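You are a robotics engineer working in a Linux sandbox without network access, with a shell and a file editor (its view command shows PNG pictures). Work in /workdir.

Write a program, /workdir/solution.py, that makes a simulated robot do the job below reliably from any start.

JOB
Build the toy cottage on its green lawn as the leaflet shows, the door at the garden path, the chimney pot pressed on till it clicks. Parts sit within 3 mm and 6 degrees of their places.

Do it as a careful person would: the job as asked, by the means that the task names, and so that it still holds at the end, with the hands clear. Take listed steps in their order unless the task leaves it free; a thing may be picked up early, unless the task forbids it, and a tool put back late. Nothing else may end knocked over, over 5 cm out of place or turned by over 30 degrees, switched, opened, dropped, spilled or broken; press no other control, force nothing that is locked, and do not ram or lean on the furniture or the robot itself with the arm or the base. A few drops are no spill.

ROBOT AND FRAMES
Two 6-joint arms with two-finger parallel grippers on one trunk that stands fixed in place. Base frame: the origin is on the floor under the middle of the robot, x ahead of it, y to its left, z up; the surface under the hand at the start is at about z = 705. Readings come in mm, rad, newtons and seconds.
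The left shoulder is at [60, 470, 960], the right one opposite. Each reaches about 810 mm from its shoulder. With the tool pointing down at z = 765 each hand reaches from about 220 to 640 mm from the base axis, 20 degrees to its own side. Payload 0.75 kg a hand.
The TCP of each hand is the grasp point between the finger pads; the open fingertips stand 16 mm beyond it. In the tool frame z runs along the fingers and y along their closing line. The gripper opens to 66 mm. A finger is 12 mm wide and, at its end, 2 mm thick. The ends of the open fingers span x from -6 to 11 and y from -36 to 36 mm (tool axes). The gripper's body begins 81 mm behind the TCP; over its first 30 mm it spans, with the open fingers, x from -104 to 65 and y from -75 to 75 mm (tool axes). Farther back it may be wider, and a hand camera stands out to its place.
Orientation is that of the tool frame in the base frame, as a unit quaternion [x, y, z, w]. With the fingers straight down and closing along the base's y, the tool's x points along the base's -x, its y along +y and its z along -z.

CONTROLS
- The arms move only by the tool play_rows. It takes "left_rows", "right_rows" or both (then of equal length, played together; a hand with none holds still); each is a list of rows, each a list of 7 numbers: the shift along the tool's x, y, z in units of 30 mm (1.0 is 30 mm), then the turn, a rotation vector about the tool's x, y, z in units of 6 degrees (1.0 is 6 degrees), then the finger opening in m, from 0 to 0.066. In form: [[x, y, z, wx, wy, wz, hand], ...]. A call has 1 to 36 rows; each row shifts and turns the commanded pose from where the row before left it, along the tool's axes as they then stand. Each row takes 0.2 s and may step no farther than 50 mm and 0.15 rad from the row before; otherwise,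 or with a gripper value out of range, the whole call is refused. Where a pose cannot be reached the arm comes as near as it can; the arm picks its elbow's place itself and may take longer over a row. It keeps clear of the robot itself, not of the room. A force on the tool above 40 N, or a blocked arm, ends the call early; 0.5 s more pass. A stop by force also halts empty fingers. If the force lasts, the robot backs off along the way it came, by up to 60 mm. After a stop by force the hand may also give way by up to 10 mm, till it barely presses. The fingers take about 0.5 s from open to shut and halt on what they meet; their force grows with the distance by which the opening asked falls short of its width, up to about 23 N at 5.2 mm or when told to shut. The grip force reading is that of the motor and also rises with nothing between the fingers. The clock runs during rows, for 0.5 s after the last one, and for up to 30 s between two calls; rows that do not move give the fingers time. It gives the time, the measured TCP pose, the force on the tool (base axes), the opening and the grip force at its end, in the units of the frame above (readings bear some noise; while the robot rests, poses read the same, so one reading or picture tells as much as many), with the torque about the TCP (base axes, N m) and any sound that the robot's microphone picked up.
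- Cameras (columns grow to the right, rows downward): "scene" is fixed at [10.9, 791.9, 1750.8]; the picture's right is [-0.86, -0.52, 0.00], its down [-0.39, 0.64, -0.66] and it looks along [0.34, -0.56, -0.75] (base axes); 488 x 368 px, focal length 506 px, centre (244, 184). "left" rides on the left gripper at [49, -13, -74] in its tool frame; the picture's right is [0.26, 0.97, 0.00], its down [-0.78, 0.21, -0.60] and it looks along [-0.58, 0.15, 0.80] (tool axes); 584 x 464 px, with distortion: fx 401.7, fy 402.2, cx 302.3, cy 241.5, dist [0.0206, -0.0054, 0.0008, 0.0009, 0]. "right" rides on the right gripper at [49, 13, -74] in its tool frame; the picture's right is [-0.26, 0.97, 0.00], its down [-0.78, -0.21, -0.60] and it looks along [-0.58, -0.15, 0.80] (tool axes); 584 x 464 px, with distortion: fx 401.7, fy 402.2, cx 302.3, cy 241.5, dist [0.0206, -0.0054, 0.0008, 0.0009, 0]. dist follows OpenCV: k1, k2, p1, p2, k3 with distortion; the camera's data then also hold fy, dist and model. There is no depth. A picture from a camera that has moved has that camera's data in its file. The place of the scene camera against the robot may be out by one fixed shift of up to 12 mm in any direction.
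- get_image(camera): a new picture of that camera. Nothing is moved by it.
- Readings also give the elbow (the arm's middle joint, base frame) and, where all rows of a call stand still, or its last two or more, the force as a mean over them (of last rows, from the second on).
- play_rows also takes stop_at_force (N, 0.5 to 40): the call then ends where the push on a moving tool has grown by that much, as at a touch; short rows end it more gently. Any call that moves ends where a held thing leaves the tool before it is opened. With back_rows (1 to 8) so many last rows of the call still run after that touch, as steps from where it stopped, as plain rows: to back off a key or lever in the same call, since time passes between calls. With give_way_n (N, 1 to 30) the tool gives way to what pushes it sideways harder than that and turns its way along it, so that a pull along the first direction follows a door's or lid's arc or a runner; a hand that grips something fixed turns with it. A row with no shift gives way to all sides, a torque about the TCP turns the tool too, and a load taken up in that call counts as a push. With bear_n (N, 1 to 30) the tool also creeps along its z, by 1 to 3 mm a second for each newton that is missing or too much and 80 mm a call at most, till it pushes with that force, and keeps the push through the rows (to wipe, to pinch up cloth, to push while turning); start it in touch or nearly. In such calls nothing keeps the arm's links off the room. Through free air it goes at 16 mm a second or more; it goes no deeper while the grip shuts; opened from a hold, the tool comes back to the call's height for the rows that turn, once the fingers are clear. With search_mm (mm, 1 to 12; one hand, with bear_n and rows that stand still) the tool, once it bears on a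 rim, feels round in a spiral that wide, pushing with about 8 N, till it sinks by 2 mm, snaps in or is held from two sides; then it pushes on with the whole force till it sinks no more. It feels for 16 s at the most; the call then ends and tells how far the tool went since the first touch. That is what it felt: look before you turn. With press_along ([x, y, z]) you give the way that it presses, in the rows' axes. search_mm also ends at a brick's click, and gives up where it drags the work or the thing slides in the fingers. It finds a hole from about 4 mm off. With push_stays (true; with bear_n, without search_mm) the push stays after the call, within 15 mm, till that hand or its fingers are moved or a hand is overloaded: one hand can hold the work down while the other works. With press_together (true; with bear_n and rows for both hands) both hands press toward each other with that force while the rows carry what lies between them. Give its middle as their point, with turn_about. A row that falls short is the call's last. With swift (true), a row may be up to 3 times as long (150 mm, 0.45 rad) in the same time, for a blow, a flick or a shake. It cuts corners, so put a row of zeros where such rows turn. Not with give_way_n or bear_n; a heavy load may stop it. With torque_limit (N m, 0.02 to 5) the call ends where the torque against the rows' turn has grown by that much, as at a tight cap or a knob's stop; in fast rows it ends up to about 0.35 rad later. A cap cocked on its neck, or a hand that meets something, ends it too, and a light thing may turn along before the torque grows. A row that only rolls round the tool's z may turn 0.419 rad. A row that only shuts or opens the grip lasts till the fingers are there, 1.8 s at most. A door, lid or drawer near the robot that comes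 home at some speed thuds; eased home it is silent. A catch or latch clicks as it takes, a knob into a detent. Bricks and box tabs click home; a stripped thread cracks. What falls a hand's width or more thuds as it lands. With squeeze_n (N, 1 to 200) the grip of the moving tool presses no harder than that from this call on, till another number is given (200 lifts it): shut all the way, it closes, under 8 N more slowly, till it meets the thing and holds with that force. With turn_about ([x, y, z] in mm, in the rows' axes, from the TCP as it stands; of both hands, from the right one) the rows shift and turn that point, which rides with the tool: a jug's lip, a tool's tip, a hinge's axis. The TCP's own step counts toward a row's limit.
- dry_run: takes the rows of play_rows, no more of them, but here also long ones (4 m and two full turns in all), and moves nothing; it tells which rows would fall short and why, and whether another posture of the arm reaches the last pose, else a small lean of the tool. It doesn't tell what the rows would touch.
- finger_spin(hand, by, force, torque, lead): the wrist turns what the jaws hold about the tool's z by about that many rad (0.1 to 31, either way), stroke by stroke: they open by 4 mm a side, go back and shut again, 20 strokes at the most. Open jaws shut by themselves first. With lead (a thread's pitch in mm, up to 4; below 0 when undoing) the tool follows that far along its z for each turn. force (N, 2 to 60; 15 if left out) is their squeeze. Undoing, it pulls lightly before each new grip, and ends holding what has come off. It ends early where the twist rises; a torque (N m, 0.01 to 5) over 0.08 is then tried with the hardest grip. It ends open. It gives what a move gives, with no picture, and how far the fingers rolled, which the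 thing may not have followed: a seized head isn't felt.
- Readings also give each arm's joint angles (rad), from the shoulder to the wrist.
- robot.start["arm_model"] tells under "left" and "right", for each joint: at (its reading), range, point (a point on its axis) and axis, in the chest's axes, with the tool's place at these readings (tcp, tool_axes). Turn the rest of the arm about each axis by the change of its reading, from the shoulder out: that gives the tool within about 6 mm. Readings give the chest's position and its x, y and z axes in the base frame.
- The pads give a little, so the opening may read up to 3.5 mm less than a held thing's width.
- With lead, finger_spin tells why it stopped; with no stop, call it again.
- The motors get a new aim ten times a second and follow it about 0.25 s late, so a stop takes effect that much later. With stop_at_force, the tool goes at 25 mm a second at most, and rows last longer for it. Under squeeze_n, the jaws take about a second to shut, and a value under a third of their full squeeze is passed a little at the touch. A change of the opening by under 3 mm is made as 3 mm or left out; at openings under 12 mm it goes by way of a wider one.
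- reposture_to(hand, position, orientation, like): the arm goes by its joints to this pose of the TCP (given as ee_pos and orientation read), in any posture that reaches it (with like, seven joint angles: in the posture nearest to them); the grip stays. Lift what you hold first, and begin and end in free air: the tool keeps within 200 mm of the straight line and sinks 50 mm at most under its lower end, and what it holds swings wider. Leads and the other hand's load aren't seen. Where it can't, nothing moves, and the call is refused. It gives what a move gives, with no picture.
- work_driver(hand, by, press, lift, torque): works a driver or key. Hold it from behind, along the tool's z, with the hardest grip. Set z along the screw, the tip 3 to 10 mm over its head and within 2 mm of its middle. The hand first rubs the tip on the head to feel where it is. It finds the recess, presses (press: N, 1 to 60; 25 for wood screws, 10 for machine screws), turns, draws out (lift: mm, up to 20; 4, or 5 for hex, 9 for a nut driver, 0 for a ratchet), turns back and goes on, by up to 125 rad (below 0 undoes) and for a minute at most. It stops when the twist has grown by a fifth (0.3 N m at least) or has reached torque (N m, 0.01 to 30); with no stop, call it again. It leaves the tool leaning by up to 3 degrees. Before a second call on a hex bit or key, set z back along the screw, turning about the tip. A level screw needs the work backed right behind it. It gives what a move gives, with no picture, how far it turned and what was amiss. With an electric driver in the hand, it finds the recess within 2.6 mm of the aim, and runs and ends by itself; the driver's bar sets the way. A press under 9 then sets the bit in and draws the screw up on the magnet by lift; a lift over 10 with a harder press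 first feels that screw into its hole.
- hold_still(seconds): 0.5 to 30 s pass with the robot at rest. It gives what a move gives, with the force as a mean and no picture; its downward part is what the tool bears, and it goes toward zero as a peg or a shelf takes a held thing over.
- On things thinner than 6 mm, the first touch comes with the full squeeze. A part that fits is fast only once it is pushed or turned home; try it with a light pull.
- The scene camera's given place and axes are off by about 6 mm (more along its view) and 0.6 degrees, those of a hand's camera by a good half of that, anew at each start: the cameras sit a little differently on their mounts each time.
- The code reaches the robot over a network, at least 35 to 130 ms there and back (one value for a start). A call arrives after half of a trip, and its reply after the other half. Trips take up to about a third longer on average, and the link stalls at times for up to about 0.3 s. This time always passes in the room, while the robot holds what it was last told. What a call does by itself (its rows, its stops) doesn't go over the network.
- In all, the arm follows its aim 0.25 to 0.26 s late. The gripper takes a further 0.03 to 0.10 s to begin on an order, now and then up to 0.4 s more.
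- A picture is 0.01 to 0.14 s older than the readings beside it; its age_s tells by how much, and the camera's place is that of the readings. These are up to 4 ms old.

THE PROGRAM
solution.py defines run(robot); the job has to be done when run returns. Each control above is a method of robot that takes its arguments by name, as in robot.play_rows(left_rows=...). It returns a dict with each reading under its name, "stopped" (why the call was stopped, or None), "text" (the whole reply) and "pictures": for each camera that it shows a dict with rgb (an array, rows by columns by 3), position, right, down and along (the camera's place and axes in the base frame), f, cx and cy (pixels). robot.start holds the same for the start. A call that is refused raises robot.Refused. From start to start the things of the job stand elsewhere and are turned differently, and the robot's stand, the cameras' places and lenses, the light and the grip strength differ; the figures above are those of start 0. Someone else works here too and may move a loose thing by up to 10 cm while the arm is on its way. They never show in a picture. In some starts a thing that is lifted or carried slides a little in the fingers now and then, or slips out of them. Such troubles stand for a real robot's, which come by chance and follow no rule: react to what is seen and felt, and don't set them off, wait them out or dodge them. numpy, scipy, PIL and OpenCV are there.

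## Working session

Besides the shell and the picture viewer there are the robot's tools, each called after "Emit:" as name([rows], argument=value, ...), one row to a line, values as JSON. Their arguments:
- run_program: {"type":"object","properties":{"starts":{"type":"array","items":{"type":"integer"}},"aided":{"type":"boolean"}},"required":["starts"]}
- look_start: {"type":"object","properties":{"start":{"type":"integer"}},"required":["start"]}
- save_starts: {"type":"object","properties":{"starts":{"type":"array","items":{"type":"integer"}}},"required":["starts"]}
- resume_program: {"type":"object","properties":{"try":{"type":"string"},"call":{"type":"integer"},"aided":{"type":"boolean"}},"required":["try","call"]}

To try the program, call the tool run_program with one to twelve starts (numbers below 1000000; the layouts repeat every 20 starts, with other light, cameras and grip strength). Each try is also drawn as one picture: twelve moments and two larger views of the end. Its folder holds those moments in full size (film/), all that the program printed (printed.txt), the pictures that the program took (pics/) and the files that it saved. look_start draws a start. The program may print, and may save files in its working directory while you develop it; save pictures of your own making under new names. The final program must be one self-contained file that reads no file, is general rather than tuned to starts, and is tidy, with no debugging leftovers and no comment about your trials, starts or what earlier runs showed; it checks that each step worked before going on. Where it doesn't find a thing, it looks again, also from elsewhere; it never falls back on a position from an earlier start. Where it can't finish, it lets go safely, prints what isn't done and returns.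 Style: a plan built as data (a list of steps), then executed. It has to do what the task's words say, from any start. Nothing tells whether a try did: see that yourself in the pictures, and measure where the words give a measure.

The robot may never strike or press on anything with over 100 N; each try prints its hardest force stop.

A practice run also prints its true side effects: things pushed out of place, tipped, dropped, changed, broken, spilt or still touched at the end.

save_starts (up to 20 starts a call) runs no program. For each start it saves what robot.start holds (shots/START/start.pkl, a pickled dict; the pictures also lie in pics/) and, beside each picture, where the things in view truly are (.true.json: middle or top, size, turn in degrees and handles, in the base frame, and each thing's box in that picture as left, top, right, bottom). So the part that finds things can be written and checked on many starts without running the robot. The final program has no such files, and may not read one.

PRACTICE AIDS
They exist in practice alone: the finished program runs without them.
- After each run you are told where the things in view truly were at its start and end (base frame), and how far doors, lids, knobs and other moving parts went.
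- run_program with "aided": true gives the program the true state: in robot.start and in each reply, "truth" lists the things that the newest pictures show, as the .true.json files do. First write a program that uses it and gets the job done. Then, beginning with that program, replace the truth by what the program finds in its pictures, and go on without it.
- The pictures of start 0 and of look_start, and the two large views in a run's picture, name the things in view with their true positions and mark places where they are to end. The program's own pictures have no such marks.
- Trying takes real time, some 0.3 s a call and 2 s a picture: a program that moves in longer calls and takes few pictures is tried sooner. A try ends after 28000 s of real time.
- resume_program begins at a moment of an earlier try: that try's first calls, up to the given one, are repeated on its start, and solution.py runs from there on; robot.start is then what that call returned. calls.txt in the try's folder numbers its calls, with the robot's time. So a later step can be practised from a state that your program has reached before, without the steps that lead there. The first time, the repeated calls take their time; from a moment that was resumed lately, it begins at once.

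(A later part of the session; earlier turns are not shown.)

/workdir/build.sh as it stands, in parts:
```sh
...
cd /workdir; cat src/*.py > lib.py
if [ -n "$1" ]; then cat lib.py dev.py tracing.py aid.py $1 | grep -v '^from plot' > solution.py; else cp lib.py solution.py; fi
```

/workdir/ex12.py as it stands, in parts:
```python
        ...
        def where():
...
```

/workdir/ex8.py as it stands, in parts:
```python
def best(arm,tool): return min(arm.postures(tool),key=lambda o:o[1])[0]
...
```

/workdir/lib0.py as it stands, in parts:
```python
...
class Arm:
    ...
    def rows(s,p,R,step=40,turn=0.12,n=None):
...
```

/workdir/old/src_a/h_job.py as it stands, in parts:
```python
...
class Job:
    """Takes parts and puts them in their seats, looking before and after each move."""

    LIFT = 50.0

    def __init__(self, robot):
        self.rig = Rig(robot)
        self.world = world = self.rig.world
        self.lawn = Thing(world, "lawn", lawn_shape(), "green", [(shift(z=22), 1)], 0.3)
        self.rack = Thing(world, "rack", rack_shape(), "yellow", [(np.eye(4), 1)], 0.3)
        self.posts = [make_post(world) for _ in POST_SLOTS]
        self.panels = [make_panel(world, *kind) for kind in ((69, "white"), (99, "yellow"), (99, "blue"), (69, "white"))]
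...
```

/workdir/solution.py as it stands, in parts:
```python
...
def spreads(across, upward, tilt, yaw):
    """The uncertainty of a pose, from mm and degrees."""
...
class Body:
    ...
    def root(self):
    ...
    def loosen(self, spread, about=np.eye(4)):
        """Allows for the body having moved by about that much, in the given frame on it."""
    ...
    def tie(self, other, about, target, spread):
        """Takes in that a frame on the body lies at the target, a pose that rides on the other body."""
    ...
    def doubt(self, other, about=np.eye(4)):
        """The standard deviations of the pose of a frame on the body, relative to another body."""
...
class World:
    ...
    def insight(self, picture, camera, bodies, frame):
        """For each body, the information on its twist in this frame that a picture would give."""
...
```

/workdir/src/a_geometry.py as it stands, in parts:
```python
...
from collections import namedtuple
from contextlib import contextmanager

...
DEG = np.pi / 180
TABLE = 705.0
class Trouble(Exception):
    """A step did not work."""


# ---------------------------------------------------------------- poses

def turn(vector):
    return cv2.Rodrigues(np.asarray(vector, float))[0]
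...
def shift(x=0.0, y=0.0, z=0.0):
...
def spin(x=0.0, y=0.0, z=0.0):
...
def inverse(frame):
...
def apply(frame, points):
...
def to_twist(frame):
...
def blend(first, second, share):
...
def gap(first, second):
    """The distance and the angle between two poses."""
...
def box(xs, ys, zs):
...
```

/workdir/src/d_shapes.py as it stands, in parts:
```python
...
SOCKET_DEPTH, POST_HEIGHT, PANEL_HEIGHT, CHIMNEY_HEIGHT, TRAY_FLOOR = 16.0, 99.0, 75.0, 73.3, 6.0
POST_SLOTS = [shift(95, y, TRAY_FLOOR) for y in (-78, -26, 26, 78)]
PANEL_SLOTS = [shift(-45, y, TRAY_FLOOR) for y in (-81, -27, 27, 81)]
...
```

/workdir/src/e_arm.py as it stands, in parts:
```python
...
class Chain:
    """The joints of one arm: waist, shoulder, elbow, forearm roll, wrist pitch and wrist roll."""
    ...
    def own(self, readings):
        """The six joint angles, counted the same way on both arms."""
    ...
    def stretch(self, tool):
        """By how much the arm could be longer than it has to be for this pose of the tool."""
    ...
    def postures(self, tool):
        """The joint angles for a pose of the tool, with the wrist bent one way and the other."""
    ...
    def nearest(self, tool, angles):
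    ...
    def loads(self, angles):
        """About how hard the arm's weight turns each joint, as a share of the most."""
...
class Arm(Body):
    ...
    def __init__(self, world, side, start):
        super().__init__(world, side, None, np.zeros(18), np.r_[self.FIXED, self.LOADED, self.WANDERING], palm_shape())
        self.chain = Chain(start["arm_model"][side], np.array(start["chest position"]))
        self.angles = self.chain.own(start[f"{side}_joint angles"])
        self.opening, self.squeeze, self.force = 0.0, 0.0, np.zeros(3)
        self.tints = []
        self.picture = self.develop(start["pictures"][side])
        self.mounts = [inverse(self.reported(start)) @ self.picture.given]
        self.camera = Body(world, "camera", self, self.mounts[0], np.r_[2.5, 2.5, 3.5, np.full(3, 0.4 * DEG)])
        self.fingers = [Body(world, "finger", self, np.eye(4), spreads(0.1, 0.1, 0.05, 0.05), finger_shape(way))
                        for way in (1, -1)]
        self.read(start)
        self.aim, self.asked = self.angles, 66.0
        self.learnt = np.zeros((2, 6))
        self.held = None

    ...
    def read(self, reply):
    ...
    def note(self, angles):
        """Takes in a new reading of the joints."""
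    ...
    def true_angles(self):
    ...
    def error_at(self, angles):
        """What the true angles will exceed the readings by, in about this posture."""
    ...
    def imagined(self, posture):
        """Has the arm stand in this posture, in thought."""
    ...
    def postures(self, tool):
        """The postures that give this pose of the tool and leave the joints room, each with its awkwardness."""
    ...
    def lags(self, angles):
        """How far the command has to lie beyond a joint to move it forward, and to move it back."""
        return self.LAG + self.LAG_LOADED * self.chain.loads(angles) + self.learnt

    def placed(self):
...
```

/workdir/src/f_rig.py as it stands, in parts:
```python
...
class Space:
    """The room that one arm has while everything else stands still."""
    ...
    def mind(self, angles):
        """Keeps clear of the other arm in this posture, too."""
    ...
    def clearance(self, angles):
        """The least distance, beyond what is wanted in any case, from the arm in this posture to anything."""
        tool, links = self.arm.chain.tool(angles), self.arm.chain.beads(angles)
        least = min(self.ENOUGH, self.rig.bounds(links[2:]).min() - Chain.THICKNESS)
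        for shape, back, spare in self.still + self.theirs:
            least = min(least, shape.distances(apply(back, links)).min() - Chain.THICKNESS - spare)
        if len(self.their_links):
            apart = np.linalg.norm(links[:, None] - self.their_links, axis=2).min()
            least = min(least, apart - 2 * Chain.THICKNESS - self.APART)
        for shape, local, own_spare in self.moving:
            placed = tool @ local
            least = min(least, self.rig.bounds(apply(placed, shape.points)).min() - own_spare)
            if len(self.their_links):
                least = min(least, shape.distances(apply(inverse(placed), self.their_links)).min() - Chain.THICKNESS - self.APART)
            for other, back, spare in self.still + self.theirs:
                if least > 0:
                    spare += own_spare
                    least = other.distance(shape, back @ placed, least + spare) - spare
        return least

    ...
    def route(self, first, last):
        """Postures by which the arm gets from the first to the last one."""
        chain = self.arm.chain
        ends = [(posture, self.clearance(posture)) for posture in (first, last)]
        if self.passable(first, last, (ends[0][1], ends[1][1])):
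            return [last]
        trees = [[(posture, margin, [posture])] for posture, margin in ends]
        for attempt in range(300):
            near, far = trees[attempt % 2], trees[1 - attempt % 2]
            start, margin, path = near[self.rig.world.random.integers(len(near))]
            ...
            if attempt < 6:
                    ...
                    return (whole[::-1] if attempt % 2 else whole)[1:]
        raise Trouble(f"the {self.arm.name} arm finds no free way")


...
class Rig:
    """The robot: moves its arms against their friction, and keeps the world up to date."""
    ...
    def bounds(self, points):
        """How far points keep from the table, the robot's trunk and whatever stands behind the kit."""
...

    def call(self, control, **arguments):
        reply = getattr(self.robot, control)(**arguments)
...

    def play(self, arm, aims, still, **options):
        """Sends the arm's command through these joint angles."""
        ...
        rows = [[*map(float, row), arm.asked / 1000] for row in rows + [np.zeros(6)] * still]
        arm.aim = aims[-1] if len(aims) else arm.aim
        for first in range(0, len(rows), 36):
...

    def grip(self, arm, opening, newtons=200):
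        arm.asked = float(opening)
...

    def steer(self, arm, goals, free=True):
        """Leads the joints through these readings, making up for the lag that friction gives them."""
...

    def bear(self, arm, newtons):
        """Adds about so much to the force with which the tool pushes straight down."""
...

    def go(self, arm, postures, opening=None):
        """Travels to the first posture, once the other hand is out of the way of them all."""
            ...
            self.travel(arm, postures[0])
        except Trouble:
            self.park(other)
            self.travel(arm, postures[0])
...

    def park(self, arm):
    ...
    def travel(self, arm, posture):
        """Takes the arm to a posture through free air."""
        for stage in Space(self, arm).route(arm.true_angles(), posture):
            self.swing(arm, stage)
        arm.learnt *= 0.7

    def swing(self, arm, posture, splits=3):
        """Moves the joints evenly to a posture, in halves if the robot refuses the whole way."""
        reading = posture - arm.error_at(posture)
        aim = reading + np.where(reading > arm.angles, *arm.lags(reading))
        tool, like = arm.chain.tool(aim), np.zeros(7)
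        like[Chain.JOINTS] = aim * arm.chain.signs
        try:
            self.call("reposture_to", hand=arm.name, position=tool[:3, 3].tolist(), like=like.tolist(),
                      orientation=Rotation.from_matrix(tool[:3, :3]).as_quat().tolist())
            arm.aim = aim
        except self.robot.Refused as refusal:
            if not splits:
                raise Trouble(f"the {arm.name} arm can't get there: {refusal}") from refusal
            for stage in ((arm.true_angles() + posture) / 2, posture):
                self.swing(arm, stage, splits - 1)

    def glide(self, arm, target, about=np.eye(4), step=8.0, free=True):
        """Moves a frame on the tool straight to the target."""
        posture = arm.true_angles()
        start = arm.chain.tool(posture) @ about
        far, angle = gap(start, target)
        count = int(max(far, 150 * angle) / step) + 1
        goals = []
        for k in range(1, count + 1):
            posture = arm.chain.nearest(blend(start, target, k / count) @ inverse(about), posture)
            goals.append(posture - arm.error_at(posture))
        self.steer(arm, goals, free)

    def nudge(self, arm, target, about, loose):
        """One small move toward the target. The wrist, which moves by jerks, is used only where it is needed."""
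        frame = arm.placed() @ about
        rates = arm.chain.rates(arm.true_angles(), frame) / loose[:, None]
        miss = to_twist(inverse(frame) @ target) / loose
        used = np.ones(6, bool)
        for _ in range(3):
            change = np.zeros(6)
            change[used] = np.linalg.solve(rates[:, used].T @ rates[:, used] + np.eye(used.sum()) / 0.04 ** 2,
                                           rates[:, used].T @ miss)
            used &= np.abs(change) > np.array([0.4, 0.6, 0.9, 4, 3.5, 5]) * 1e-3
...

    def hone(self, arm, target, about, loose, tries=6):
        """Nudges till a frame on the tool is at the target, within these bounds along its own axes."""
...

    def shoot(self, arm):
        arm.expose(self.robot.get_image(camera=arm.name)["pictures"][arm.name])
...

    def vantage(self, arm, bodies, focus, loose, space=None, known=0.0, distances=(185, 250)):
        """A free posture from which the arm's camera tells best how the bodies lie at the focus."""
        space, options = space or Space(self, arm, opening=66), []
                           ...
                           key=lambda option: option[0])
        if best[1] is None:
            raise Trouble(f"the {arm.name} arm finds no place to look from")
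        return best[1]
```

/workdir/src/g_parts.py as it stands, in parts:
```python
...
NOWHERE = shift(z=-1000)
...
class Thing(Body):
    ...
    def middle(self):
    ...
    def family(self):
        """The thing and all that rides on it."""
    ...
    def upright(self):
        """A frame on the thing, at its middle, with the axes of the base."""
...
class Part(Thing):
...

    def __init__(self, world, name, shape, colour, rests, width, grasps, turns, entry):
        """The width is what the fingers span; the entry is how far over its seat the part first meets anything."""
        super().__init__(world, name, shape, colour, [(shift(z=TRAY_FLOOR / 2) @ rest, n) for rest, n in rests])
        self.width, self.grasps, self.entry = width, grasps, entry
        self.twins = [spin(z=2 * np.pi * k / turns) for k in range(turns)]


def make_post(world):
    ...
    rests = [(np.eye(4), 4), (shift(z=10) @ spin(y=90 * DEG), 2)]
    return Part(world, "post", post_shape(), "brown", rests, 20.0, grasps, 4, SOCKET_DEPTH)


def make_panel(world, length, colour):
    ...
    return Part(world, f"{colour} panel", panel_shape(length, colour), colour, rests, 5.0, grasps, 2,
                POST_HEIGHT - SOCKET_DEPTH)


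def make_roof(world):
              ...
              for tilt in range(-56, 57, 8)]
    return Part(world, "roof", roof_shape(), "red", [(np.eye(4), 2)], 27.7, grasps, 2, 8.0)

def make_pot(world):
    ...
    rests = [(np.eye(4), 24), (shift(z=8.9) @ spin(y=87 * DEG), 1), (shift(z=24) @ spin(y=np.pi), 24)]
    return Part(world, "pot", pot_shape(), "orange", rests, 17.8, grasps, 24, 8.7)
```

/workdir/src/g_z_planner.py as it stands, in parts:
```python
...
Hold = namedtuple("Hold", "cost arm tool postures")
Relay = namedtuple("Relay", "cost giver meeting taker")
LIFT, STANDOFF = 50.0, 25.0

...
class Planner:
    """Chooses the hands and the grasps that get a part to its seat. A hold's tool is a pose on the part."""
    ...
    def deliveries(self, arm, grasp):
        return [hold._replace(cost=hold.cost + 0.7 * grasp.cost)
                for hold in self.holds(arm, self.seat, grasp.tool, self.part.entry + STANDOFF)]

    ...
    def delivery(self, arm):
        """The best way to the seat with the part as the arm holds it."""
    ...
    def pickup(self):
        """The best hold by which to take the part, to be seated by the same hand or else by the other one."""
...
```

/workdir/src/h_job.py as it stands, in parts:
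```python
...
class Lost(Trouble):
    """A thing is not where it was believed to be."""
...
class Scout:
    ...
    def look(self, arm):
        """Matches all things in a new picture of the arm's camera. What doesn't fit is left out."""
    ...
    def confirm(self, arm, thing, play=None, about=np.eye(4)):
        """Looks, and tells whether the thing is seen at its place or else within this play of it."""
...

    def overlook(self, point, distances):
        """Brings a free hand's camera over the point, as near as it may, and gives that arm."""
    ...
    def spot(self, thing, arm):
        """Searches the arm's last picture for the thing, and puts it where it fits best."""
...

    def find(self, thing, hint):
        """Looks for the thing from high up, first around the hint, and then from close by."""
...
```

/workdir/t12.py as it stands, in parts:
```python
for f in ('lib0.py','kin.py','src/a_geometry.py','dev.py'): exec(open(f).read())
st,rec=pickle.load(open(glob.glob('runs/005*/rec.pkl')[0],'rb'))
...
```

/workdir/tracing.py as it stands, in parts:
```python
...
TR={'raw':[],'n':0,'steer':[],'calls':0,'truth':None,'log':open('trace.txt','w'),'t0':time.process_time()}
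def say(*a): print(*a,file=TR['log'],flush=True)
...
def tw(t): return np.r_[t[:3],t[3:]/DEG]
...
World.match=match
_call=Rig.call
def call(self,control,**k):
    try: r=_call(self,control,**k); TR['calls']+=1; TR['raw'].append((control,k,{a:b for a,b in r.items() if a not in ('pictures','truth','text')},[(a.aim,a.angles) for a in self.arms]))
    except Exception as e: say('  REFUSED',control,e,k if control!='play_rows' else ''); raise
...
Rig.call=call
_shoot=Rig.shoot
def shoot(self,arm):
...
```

```bash
cd /workdir && cp -r src old/src_b && python3 - <<'E'
import re
def sub(path,a,b):
    s=open(path).read(); assert s.count(a)==1,(path,a,s.count(a)); open(path,'w').write(s.replace(a,b))
p='src/e_arm.py'
sub(p,"        self.learnt = np.zeros((2, 6))\n","        self.learnt, self.drift = np.zeros((2, 6)), np.zeros(6)\n")
sub(p,"""        return self.LAG + self.LAG_LOADED * self.chain.loads(angles) + self.learnt
""","""        return self.LAG + self.LAG_LOADED * self.chain.loads(angles) + self.learnt + self.drift

    def learn(self, before):
        \"\"\"Corrects the lags by how far the joints stayed behind their command on their way from these angles.\"\"\"
        forward, back = surplus = np.clip(self.aim - self.angles - self.lags(self.angles), -0.01, 0.01)
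        went_forward = (self.angles - before > 1.5e-3) | (forward > 0)
        went_back = ((self.angles - before < -1.5e-3) | (back < 0)) & ~went_forward
        surplus = surplus * (went_forward, went_back)
        self.learnt += 0.1 * surplus
        self.drift += 0.35 * surplus.sum(0)
""")
p='src/f_rig.py'
s=open(p).read()
i=s.index("    def call(self"); k=s.index("    def play(self")
s=s[:i]+'''    def call(self, arm, control, **arguments):
        """Uses a control that moves this arm."""
        reply = getattr(self.robot, control)(**arguments)
        for each in self.arms:
            each.read(reply)
        self.heard += str(reply.get("heard") or "")
        if reply["stopped"]:
            arm.aim = None
            raise Trouble(f"the {arm.name} arm was stopped: {reply['stopped']}")

'''+s[k:]
i=s.index("        arm.aim = aims[-1] if"); k=s.index("    def grip(self")
s=s[:i]+'''        arm.aim = aims[-1] if aims else arm.aim
        for first in range(0, len(rows), 36):
            self.call(arm, "play_rows", **{f"{arm.name}_rows": rows[first:first + 36]}, **options)

'''+s[k:]
i=s.index("    def steer(self"); k=s.index("    def bear(self")
s=s[:i]+'''    def steer(self, arm, goals):
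        """Leads the joints through these readings, making up for the lag that friction gives them."""
        start = last = arm.angles
        lag, aims = arm.aim - arm.angles, []
        arm.drift *= np.exp(-np.abs(goals[-1] - start).max() / 0.05)
        for goal in goals:
            moving = np.abs(goal - last) > 3e-4
            needed = np.where(moving, np.where(goal > last, *arm.lags(goal)), lag)
            if np.abs(needed - lag).max() > 0.012:
                aims.append(last + needed)
            lag, last = needed, np.where(moving, goal, last)
            aims.append(last + lag)
        self.play(arm, aims, 1)
        arm.learn(start)

'''+s[k:]
s=s.replace("            self.swing(arm, stage)\n        arm.learnt *= 0.7\n","            self.swing(arm, stage)\n")
i=s.index("    def swing(self"); k=s.index("    def nudge(self")
s=s[:i]+'''    def swing(self, arm, posture, splits=3):
        """Moves the joints evenly to a posture, in halves if the robot refuses the whole way."""
        arm.drift[:] = 0
        reading = posture - arm.error_at(posture)
        try:
            self.command(arm, reading + np.where(reading > arm.angles, *arm.lags(reading)))
        except self.robot.Refused as refusal:
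            if not splits:
                raise Trouble(f"the {arm.name} arm can't get there: {refusal}") from refusal
            for stage in ((arm.true_angles() + posture) / 2, posture):
                self.swing(arm, stage, splits - 1)

    def command(self, arm, aim):
        """Sets the arm's command to these joint angles, whatever it was."""
        tool, like = arm.chain.tool(aim), np.zeros(7)
        like[Chain.JOINTS] = aim * arm.chain.signs
        self.call(arm, "reposture_to", hand=arm.name, position=tool[:3, 3].tolist(), like=like.tolist(),
                  orientation=Rotation.from_matrix(tool[:3, :3]).as_quat().tolist())
        arm.aim = aim

    def relax(self, arm):
        """Takes all push out of the command of an arm that was stopped or is caught."""
        arm.drift[:] = 0
        self.command(arm, arm.angles + arm.lags(arm.angles).mean(0))

    def glide(self, arm, target, about=np.eye(4), step=8.0):
        """Moves a frame on the tool straight to the target."""
        posture = arm.true_angles()
        start = arm.chain.tool(posture) @ about
        far, angle = gap(start, target)
        count = int(max(far, 150 * angle) / step) + 1
        goals = []
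        for k in range(1, count + 1):
            posture = arm.chain.nearest(blend(start, target, k / count) @ inverse(about), posture)
            goals.append(posture - arm.error_at(posture))
        self.steer(arm, goals)

'''+s[k:]
s=s.replace('''    def shoot(self, arm):''','''    def creep(self, arm, first, last, about, loose):
        """Leads a frame on the tool from one pose to another in short moves, each of which corrects the one before."""
        far, angle = gap(first, last)
        count = int(max(far, 100 * angle) / 2.3) + 1
        for k in range(1, count + 1):
            self.nudge(arm, blend(first, last, k / count), about, loose)

    def shoot(self, arm):''')
s=s.replace("least = min(least, self.rig.bounds(apply(placed, shape.points)).min() - own_spare)","least = min(least, self.rig.bounds(apply(placed, shape.points)).min() - 4.5 * own_spare)")
s=s.replace('''        if best[1] is None:
            raise Trouble(f"the {arm.name} arm finds no place to look from")
''','')
s=s.replace('how the bodies lie at the focus."""','how the bodies lie at the focus, or None."""')
open(p,'w').write(s)

p='src/g_parts.py'
sub(p,'''    def __init__(self, world, name, shape, colour, rests, width, grasps, turns, entry):
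        """The width is what the fingers span; the entry is how far over its seat the part first meets anything."""
        super().__init__(world, name, shape, colour, [(shift(z=TRAY_FLOOR / 2) @ rest, n) for rest, n in rests])
        self.width, self.grasps, self.entry = width, grasps, entry
''','''    def __init__(self, world, name, shape, colour, rests, width, grasps, turns, entry, hover):
        """The fingers span the width. The part is carried to the hover height over its seat; lowered from there,
        it first meets something at the entry height."""
        super().__init__(world, name, shape, colour, [(shift(z=TRAY_FLOOR / 2) @ rest, n) for rest, n in rests])
        self.width, self.grasps, self.entry, self.hover = width, grasps, entry, hover
''')
sub(p,"grasps, 4, SOCKET_DEPTH)","grasps, 4, SOCKET_DEPTH, POST_HEIGHT + 12)")
sub(p,"                POST_HEIGHT - SOCKET_DEPTH)","                POST_HEIGHT - SOCKET_DEPTH, POST_HEIGHT + 9)")
sub(p,"27.7, grasps, 2, 8.0)","27.7, grasps, 2, 8.0, 35.0)")
sub(p,"17.8, grasps, 24, 8.7)","17.8, grasps, 24, 8.7, 35.0)")

p='src/g_z_planner.py'
sub(p,"LIFT, STANDOFF = 50.0, 25.0","LIFT = 50.0")
sub(p,"self.part.entry + STANDOFF)","self.part.hover)")

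p='src/h_job.py'
s=open(p).read()
i=s.index("    def find(self")
s=s[:i]+'''    def find(self, thing, hint, within=np.inf):
        """Looks for the thing from high up, first around the hint, and then from close by."""
        hint, before = np.r_[hint[:2], TABLE], (thing.parent, thing.local)
        lookouts = [point for point in box((300, 450), range(-480, 481, 160), (TABLE,))
                    if np.linalg.norm(point - hint) < within]
        for point in [hint] + sorted(lookouts, key=lambda point: np.linalg.norm(point - hint)):
            for distances in ((420, 470), 125 + 1.3 * thing.shape.radius + np.array([0, 45, 100, 170])):
                arm = self.overlook(point, distances)
                thing.put(None, NOWHERE, np.zeros(6))
                self.look(arm)
                if not self.spot(thing, arm):
                    break
                point = thing.middle()
            else:
                if thing is self.rack:
                    self.rig.back = point[0] + 150
                return arm
            thing.put(*before, spreads(2, 1, 1, 2))
        raise Trouble(f"the {thing.name} is nowhere to be seen")

    def find_again(self, thing):
        """Finds a thing that has moved, either with what it stands on or by itself."""
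        hint = thing.middle()
        if thing.parent:
            with suppress(Trouble):
                base = thing.root()
                if self.confirm(self.find(base, base.middle(), 200), thing, spreads(3, 2, 3, 6), thing.upright()):
                    return
        self.find(thing, hint)


# ---------------------------------------------------------------- the work

class Builder:
    """Takes parts and puts them in their seats, looking before and after each move."""

    ATTEMPTS = 7
    SLIDE = np.array([1.5, 0.05, 2.0, 0.1 * DEG, 2.5 * DEG, 0.1 * DEG])

    def __init__(self, scout):
        self.scout, self.rig, self.world = scout, scout.rig, scout.world

    def close_on(self, part, hold, backed):
        """Shuts the fingers on the part. The function gives the tool's pose at a distance before its goal."""
        rig, arm = self.rig, hold.arm
        rig.go(arm, hold.postures, part.width + 12)
        for distance, loose in ((25, spreads(1.2, 2.0, 1.0, 1.0)), (0, spreads(0.7, 0.8, 0.8, 0.8))):
            if not self.scout.confirm(arm, part, spreads(4, 2, 3, 6), part.upright()):
                raise Lost(part)
            target = backed(part.placed() @ hold.tool, distance)
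            rig.glide(arm, target)
            rig.hone(arm, target, np.eye(4), loose, 3)
        rig.grip(arm, 0)
        note('gripped', arm.opening, tw(to_twist(inverse(target) @ arm.placed())))
        if abs(arm.opening - part.width + 1) > 2.5:
            raise Lost(part)
        part.put(arm, inverse(hold.tool), np.array([1, 0.3, 1, 0.5 * DEG, 1.5 * DEG, 0.5 * DEG]), hold.tool)
        arm.held = part

    def check_hold(self, arm):
        """Sees how the part lies in the fingers now."""
        part = arm.held
        if arm.opening < part.width / 2:
            raise Lost(part)
        part.loosen(self.SLIDE, inverse(part.local))
        self.scout.confirm(arm, part, 5 * self.SLIDE, inverse(part.local))

    def watch(self, arm):
        """Looks at the held part with both cameras."""
        self.check_hold(arm)
        self.scout.look(self.rig.other(arm))

    def let_go(self, arm, backed):
        """Opens the fingers and draws them back."""
        part, arm.held = arm.held, None
        self.rig.grip(arm, part.width + 10)
        self.rig.glide(arm, backed(arm.placed(), 45))

    def fetch(self, part, seat):
        """Gets the part into a hand that can put it in the seat, and gives that delivery."""
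        rig = self.rig
        if part.parent not in rig.arms:
            hold = Planner(rig, part, seat()).pickup()
            note('pickup', hold.arm.name, '%.1f' % hold.cost, tw(to_twist(hold.tool)))
            self.close_on(part, hold, above)
            rig.glide(hold.arm, above(hold.arm.placed(), LIFT))
            self.check_hold(hold.arm)
        for _ in range(3):
            arm, planner = part.parent, Planner(rig, part, seat())
            put = planner.delivery(arm)
            relay = None if put and put.cost < 2.5 else planner.relay([Hold(0.0, arm, inverse(part.local), None)], 3.0)
            if put and (not relay or put.cost < relay.cost + 1):
                return put
            if not relay:
                break
            note('relay', '%.1f' % relay.cost, tw(to_twist(relay.taker.tool)))
            rig.go(arm, [relay.meeting])
            self.check_hold(arm)
            self.close_on(part, relay.taker, behind)
            self.let_go(arm, behind)
            self.check_hold(part.parent)
        raise Trouble(f"no hand gets the {part.name} to its place")

    def post_watch(self, put, base, seat):
        """Sets the free hand where it sees best how the other one brings the part to the seat."""
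        rig, arm, watcher, part = self.rig, put.arm, self.rig.other(put.arm), put.arm.held
        space, focus = Space(rig, watcher, opening=66), above(seat, part.entry)
        for posture in put.postures:
            space.mind(posture)
        with arm.imagined(arm.chain.nearest(above(focus, 5) @ inverse(part.local), put.postures[1])):
            known = self.world.insight(arm.picture, arm.camera, [part, base], focus)
            posture = rig.vantage(watcher, [part, base], focus, spreads(0.4, 1.2, 0.5, 0.6), space, known)
        note('vantage', posture)
        if posture is not None:
            with suppress(NoWay):
                rig.travel(watcher, posture)
                rig.grip(watcher, 66)

    def align(self, arm, target, about, loose):
        """Brings a frame on the held part to where the target function says, as both cameras see it."""
        part = arm.held
        self.rig.glide(arm, above(target(), 8), part.local @ about)
        for attempt in range(5):
            self.watch(arm)
            miss = np.abs(to_twist(inverse(part.placed() @ about) @ target()))
            note('align', attempt, tw(miss))
            if np.linalg.norm(miss[:3]) > 4:
                self.rig.glide(arm, above(target(), 1.5), part.local @ about)
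            self.rig.hone(arm, target(), part.local @ about, loose, 4)
            if attempt and (miss < 3 * loose).all():
                return
        raise Trouble(f"the {part.name} can't be lined up")

    def ease(self, arm, stages, about, loose):
        """Leads a frame on the held part through these poses, and makes sure that nothing holds it up."""
        for first, last in zip(stages, stages[1:]):
            self.rig.creep(arm, first, last, arm.held.local @ about, loose)
            note('ease', tw(to_twist(inverse(last) @ arm.held.placed() @ about)), arm.force)
            if (arm.held.placed() @ about - last)[2, 3] > 3.5:
                raise Trouble(f"the {arm.held.name} is caught")

    def lower(self, arm, target):
        """Lowers the held part along its guides."""
        self.rig.glide(arm, target, arm.held.local, 6.0)
        note('lower', tw(to_twist(inverse(target) @ arm.held.placed())), arm.force)
        if (arm.held.placed() - target)[2, 3] > 5.0:
            raise Trouble(f"the {arm.held.name} is stuck")

    def check_entry(self, arm, seat, height, aside):
        """Makes sure that the held part has gone in: it is no higher over the seat and no farther aside than this."""
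        self.watch(arm)
        miss = to_twist(inverse(seat()) @ arm.held.placed())
        note('entered', tw(miss))
        if miss[2] > height or np.linalg.norm(miss[:2]) > aside:
            raise Trouble(f"the {arm.held.name} has not gone in")

    def plant(self, arm, seat):
        """Lowers a post into its socket in a soft grip, which lets the socket's bevel lead it."""
        entry = arm.held.entry
        self.align(arm, lambda: above(seat(), entry + 3), np.eye(4), spreads(0.6, 1.5, 0.6, 0.7))
        self.rig.grip(arm, 0, 2.5)
        self.ease(arm, [above(seat(), entry + 2), above(seat(), entry - 7)], np.eye(4), spreads(0.4, 1.2, 0.7, 0.7))
        self.check_entry(arm, seat, entry - 3.5, 6)
        self.lower(arm, above(seat(), -1))

    def slide_in(self, arm, seat):
        """Leads a panel into the grooves, one lower corner before the other, and down."""
        panel = arm.held
        half = panel.shape.high[0]

        def gate():
            tops = apply(inverse(seat()), self.post_tops())
            one, other = (tops[np.linalg.norm(tops[:, :2] - (way * half, 0), axis=1).argmin()] for way in (1, -1))
            return seat() @ shift(*(one + other) / 2) @ spin(z=(one - other)[1] / (one - other)[0])

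        def corner(way, inward, height, rise):
            return gate() @ shift(way * (half - inward), 0, height) @ spin(y=way * rise / (2 * half))

        way = max((1, -1), key=lambda way: arm.chain.stretch(
            corner(way, 2, 3, 7) @ shift(-way * half) @ inverse(panel.local)))
        about, loose = shift(way * half), np.array([0.8, 0.4, 1.2, 0.8 * DEG, 0.7 * DEG, 0.4 * DEG])
        self.align(arm, lambda: corner(way, 2, 3, 7), about, 1.3 * loose)
        stages = ((2, 2, 7), (2, -4.5, 7), (-1, -4.5, 7), (-1, -6, 1.5), (0, -10, 0))
        self.ease(arm, [corner(way, *stage) for stage in stages], about, loose)
        self.check_entry(arm, seat, panel.entry - 6, 5)
        for height in (55, 30, 10, -1):
            self.lower(arm, above(seat(), height))

    def post_tops(self):
        return np.array([apply(post.placed(), (0, 0, POST_HEIGHT)) for post in self.scout.posts])

    def sink(self, arm, seat):
        """Lowers the roof straight onto the posts, however they lean."""
        entry = arm.held.entry

        def over(height):
            tops = apply(inverse(seat()), self.post_tops())[:, :2]
            holes = np.sign(tops) * SOCKET
            yaw = (holes[:, 0] * tops[:, 1] - holes[:, 1] * tops[:, 0]).sum() / (holes ** 2).sum()
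            return seat() @ shift(*tops.mean(0), height) @ spin(z=yaw)

        self.align(arm, lambda: over(entry + 3.5), np.eye(4), spreads(0.6, 1.5, 0.6, 0.5))
        self.ease(arm, [over(entry + 2.5), over(entry - 4), over(0)], np.eye(4), spreads(0.4, 1.2, 0.6, 0.4))
        self.check_entry(arm, seat, entry - 3.5, 4)

    def cap(self, arm, seat):
        """Sets the pot on the chimney's peg, and pushes it on as far as the fingers hold it."""
        rig, pot = self.rig, arm.held
        loose = spreads(0.3, 1.0, 1.2, 8)
        self.align(arm, lambda: above(seat(), pot.entry + 2.5), np.eye(4), 1.3 * loose)
        rig.heard = ""
        self.ease(arm, [above(seat(), pot.entry + 1.5), above(seat(), pot.entry - 4.5)], np.eye(4), loose)
        self.check_entry(arm, seat, pot.entry - 2, 3)
        self.ease(arm, [above(seat(), pot.entry - 4.5), seat()], np.eye(4), loose)
        for _ in range(7):
            if rig.heard:
                break
            rig.bear(arm, 3)
            note('bear', tw(to_twist(inverse(seat()) @ pot.placed())), arm.force, rig.heard)

    def attempt(self, part, base, local, insert):
        """Takes the part from wherever it is, puts it in its seat, which lies so on the base, and checks it."""
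        rig, scout = self.rig, self.scout
        put = self.fetch(part, lambda: base.placed() @ local)
        arm, watcher = put.arm, rig.other(put.arm)
        local = local @ put.tool @ part.local
        note('put', arm.name, '%.1f' % put.cost, tw(to_twist(put.tool)))

        def seat():
            return base.placed() @ local

        rig.go(arm, put.postures)
        self.post_watch(put, base, seat())
        self.check_hold(arm)
        if not scout.confirm(watcher, base.root(), spreads(3, 0.1, 0.05, 2)):
            raise Lost(base.root())
        insert(arm, seat)
        part.put(base, local, spreads(0.6, 2.0, 0.7, 1.2))
        self.let_go(arm, above)
        scout.allow_for_pushes()
        seen = [scout.confirm(each, part, spreads(3, 8, 4, 4)) for each in (watcher, arm)]
        miss = to_twist(inverse(local) @ part.local)
        note('SEATED', part.name, seen, tw(miss), tw(part.doubt(base)))
        if not any(seen):
            raise Lost(part)
        if np.linalg.norm(miss[:3]) > 2.4 or np.linalg.norm(miss[3:5]) > 4 * DEG:
            raise Trouble(f"the {part.name} is not in its seat")
        part.tie(base, np.eye(4), seat(), spreads(0.5, 0.2, 0.8, 1.5))

    def withdraw(self, arm):
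        """Gets a hand clear after trouble: it lifts what it holds, or else opens and backs away."""
        rig, part = self.rig, arm.held
        if arm.aim is None:
            rig.relax(arm)
        if part:
            rig.grip(arm, 0)
            if arm.opening < part.width / 2:
                arm.held = None
                part.put(None, part.placed() @ NOWHERE if False else shift(z=-1000) @ part.placed(), np.zeros(6))
            else:
                part.loosen(2 * self.SLIDE, inverse(part.local))
        elif arm.asked == 0:
            rig.grip(arm, min(arm.opening + 12, 66))
        space = Space(rig, arm)
        for _ in range(5):
            if space.clearance(arm.true_angles()) > 10:
                break
            ways = [backed(arm.placed(), 30) for backed in ((above,) if arm.held else (above, behind))]
            rig.glide(arm, max(ways, key=lambda tool: space.clearance(arm.chain.nearest(tool, arm.true_angles()))))

    def fit(self, part, base, local, insert):
        """Seats the part. After trouble it gets the hands clear, finds what has moved, and tries again."""
        trouble = None
        for _ in range(self.ATTEMPTS):
            try:
                if trouble:
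                    self.recover(part, trouble)
                return self.attempt(part, base, local, insert)
            except Trouble as new:
                print(f"{part.name}: {new}")
                note('TROUBLE', new)
                trouble = new
        raise trouble

    def recover(self, part, trouble):
        for arm in sorted(self.rig.arms, key=lambda arm: arm.held is not None):
            self.withdraw(arm)
        self.scout.allow_for_pushes()
        if isinstance(trouble, Lost) and trouble.thing.root() not in self.rig.arms:
            self.scout.find_again(trouble.thing)
        if part.middle()[2] < 0:
            self.scout.find(part, part.middle())


def above(frame, height):
    return shift(z=height) @ frame


def behind(tool, distance):
    return tool @ shift(z=-distance)
'''
s=s.replace("part.placed() @ NOWHERE if False else shift(z=-1000) @ part.placed()","NOWHERE @ part.placed()")
s=s.replace('''    def overlook(self''','''    def allow_for_pushes(self):
        """Work on the cottage shifts the lawn a little, and its parts within their play."""
        self.lawn.loosen(spreads(0.4, 0.0, 0.0, 0.2))
        for part in self.lawn.family()[1:]:
            part.loosen(spreads(0.2, 0.1, 0.4, 0.3))

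    def overlook(self''')
open(p,'w').write(s)
sub('src/a_geometry.py','from contextlib import contextmanager','from contextlib import contextmanager, suppress')
sub('src/a_geometry.py','''    """A step did not work."""
''','''    """A step did not work."""


class NoWay(Trouble):
    """An arm can't get to where it should."""
''')
sub('src/f_rig.py','raise Trouble(f"the {self.arm.name} arm finds no free way")','raise NoWay(f"the {self.arm.name} arm finds no free way")')
sub('src/f_rig.py','''raise Trouble(f"the {arm.name} arm can't get there''','''raise NoWay(f"the {arm.name} arm can't get there''')
sub('src/f_rig.py','''        except Trouble:
            self.park(other)''','''        except NoWay:
            self.park(other)''')
sub('src/d_shapes.py','POST_SLOTS =','SOCKET = np.array([55.0, 40.0])\nPOST_SLOTS =')
s=open('tracing.py').read()
s=s.replace("def call(self,control,**k):\n    try: r=_call(self,control,**k);","def call(self,control,**k):\n    try: r=_call(self,control,**k);")
i=s.index("_call=Rig.call"); k=s.index("_shoot=Rig.shoot")
s=s[:i]+'''class Spy:
    def __init__(s,robot,rig): s.r=robot; s.rig=rig; s.Refused=robot.Refused; s.start=robot.start
    def __getattr__(s,control):
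        def f(**k):
            try: r=getattr(s.r,control)(**k)
            except Exception as e: say('  REFUSED',control,str(e)[:200]); raise
            if control=='get_image': return r
            TR['calls']+=1; TR['raw'].append((control,k,{a:b for a,b in r.items() if a not in ('pictures','truth','text')},[(a.aim,a.chain.own(r[a.name+'_joint angles'])) for a in s.rig.arms]))
            extra=[l for l in r['text'].split('\\n') if l.strip() and 'joints allow' not in l and not l.startswith(('left_','right_','clock','chest','truth','left joints','right joints'))]
            if r['stopped'] or extra: say('  call',TR['calls'],control,'stopped',r['stopped'],str(extra)[:400])
            return r
        return f
_init=Rig.__init__
def init(self,robot): _init(self,robot); self.robot=Spy(robot,self)
Rig.__init__=init
'''+s[k:]
open('tracing.py','w').write(s)
E
./build.sh ex10.py && python3 -c "import ast;ast.parse(open('/workdir/solution.py').read())"; cat fake.py | head -60
```

```text
from fit import *
LAY=pickle.load(open('layouts.pkl','rb'))
class Fake:
    def __init__(s,n):
        s.start=pickle.load(open(f'shots/{n}/start.pkl','rb')); s.start['truth']=LAY[n]
def say(*a): print(*a)
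def truth(robot,name): return [t for t in robot.start['truth'] if name in t['name']]
def true_pose(t,dz=0): return pose((t['centre'][0],t['centre'][1],t['foot_top_z'][0]+dz),about_z(t['yaw']*DEG))
def put(arm,posture): arm.angles=arm.angles+posture-arm.true_angles()
```

Emit:
run_program(starts=[1,4], aided=true)

```text
start 1: the program ran to its end; ended at 462 s after 423 calls; force stops 0; side effects: none; picture: runs/022_start1/film.png
truly, at the start (base frame, mm): cottage lawn middle [355.0, 84.0, 716.0], turned -83.0 degrees; grooved corner post middle [253.0, 271.0, 760.0], turned -93.0 degrees; grooved corner post middle [305.0, 268.0, 760.0], turned -93.0 degrees; grooved corner post middle [357.0, 266.0, 760.0], turned -93.0 degrees; grooved corner post middle [409.0, 263.0, 760.0], turned -93.0 degrees; cottage blue window panel middle [365.0, 406.0, 748.0], turned -93.0 degrees; cottage short side panel middle [257.0, 411.0, 748.0], turned -93.0 degrees; cottage short side panel middle [419.0, 403.0, 748.0], turned -93.0 degrees; cottage yellow door panel middle [311.0, 408.0, 748.0], turned -93.0 degrees; cottage roof middle [305.0, -269.0, 752.0], turned 138.0 degrees; chimney pot middle [347.0, -426.0, 714.0], turned 89.0 degrees; wooden play tray middle [336.0, 362.0, 716.0], turned -93.0 degrees; blue stacking ring middle [535.0, -170.0, 714.0], turned -90.0 degrees; wooden play tray middle [314.0, -242.0, 712.0], turned -88.0 degrees; green stacking ring middle [615.0, -115.0, 714.0], turned -90.0 degrees; leaflet middle [655.0, 186.0, 838.0], turned -87.0 degrees
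truly, at the end (base frame, mm): cottage lawn middle [355.0, 84.0, 716.0], turned -83.0 degrees; cottage roof middle [356.0, 86.0, 843.0], turned 97.0 degrees; chimney pot middle [356.0, 86.0, 888.0], turned -108.0 degrees; wooden play tray middle [336.0, 362.0, 716.0], turned -93.0 degrees; wooden play tray middle [314.0, -242.0, 712.0], turned -88.0 degrees; green hexagon block middle [558.0, -399.0, 724.0], turned -39.0 degrees; blue cylinder block middle [558.0, -293.0, 724.0], turned -73.0 degrees; yellow triangle block middle [585.0, -343.0, 724.0], turned -56.0 degrees; glockenspiel mallet middle [462.0, -570.0, 713.0], turned -90.0 degrees; toy glockenspiel middle [550.0, -570.0, 718.0], turned -90.0 degrees; red cube block middle [580.0, -240.0, 721.0], turned -90.0 degrees; blue stacking ring middle [535.0, -170.0, 714.0], turned -90.0 degrees; shape sorter lid middle [713.0, -315.0, 794.0], turned to -0.0 degrees (shut 0.0, open 115.0); leaflet middle [655.0, 186.0, 838.0], turned -87.0 degrees
truly, parts that move: shape sorter lid turns from 0 (shut) to 115 (open) degrees: -0 at the start, -0 to -0 on the way, -0 at the end

start 4: the program ran to its end; ended at 509 s after 473 calls; force stops 0; side effects: none; picture: runs/022_start4/film.png
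truly, at the start (base frame, mm): cottage lawn middle [346.0, -18.0, 716.0], turned 109.0 degrees; grooved corner post middle [297.0, 200.0, 760.0], turned -95.0 degrees; grooved corner post middle [349.0, 196.0, 760.0], turned -95.0 degrees; grooved corner post middle [401.0, 192.0, 760.0], turned -95.0 degrees; grooved corner post middle [452.0, 188.0, 760.0], turned -95.0 degrees; cottage blue window panel middle [413.0, 331.0, 748.0], turned -95.0 degrees; cottage short side panel middle [305.0, 340.0, 748.0], turned -95.0 degrees; cottage short side panel middle [467.0, 327.0, 748.0], turned -95.0 degrees; cottage yellow door panel middle [359.0, 336.0, 748.0], turned -95.0 degrees; cottage roof middle [415.0, -283.0, 752.0], turned -79.0 degrees; chimney pot middle [298.0, -302.0, 720.0], turned -56.0 degrees; wooden play tray middle [382.0, 289.0, 716.0], turned -95.0 degrees; leaflet middle [693.0, 143.0, 838.0], turned -86.0 degrees; wooden play tray middle [394.0, -307.0, 712.0], turned -93.0 degrees; teal fish ball middle [778.0, 534.0, 756.0], turned -90.0 degrees
truly, at the end (base frame, mm): cottage lawn middle [346.0, -18.0, 716.0], turned 109.0 degrees; grooved corner post middle [326.0, -83.0, 760.0], turned 19.0 degrees; grooved corner post middle [365.0, 47.0, 761.0], turned -71.0 degrees; grooved corner post middle [290.0, 21.0, 761.0], turned -161.0 degrees; cottage blue window panel middle [308.0, -31.0, 764.0], turned -71.0 degrees; cottage short side panel middle [328.0, 34.0, 764.0], turned -161.0 degrees; cottage roof middle [346.0, -19.0, 843.0], turned -71.0 degrees; chimney pot middle [346.0, -19.0, 888.0], turned -31.0 degrees; wooden play tray middle [394.0, -307.0, 712.0], turned -93.0 degrees; wooden play tray middle [382.0, 289.0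, 716.0], turned -95.0 degrees; green hexagon block middle [608.0, -449.0, 724.0], turned -39.0 degrees; blue cylinder block middle [608.0, -343.0, 724.0], turned -73.0 degrees; yellow triangle block middle [635.0, -393.0, 724.0], turned -56.0 degrees; red cube block middle [630.0, -290.0, 721.0], turned -90.0 degrees; blue stacking ring middle [585.0, -220.0, 714.0], turned -90.0 degrees; glockenspiel mallet middle [512.0, -620.0, 713.0], turned -90.0 degrees
truly, parts that move: left birch drawer slides from 0 (shut) to 304 (open) mm: 0 at the start, 0 to 0 on the way, 0 at the end; top grey drawer slides from 0 (shut) to 296 (open) mm: 0 at the start, 0 to 0 on the way, 0 at the end
```

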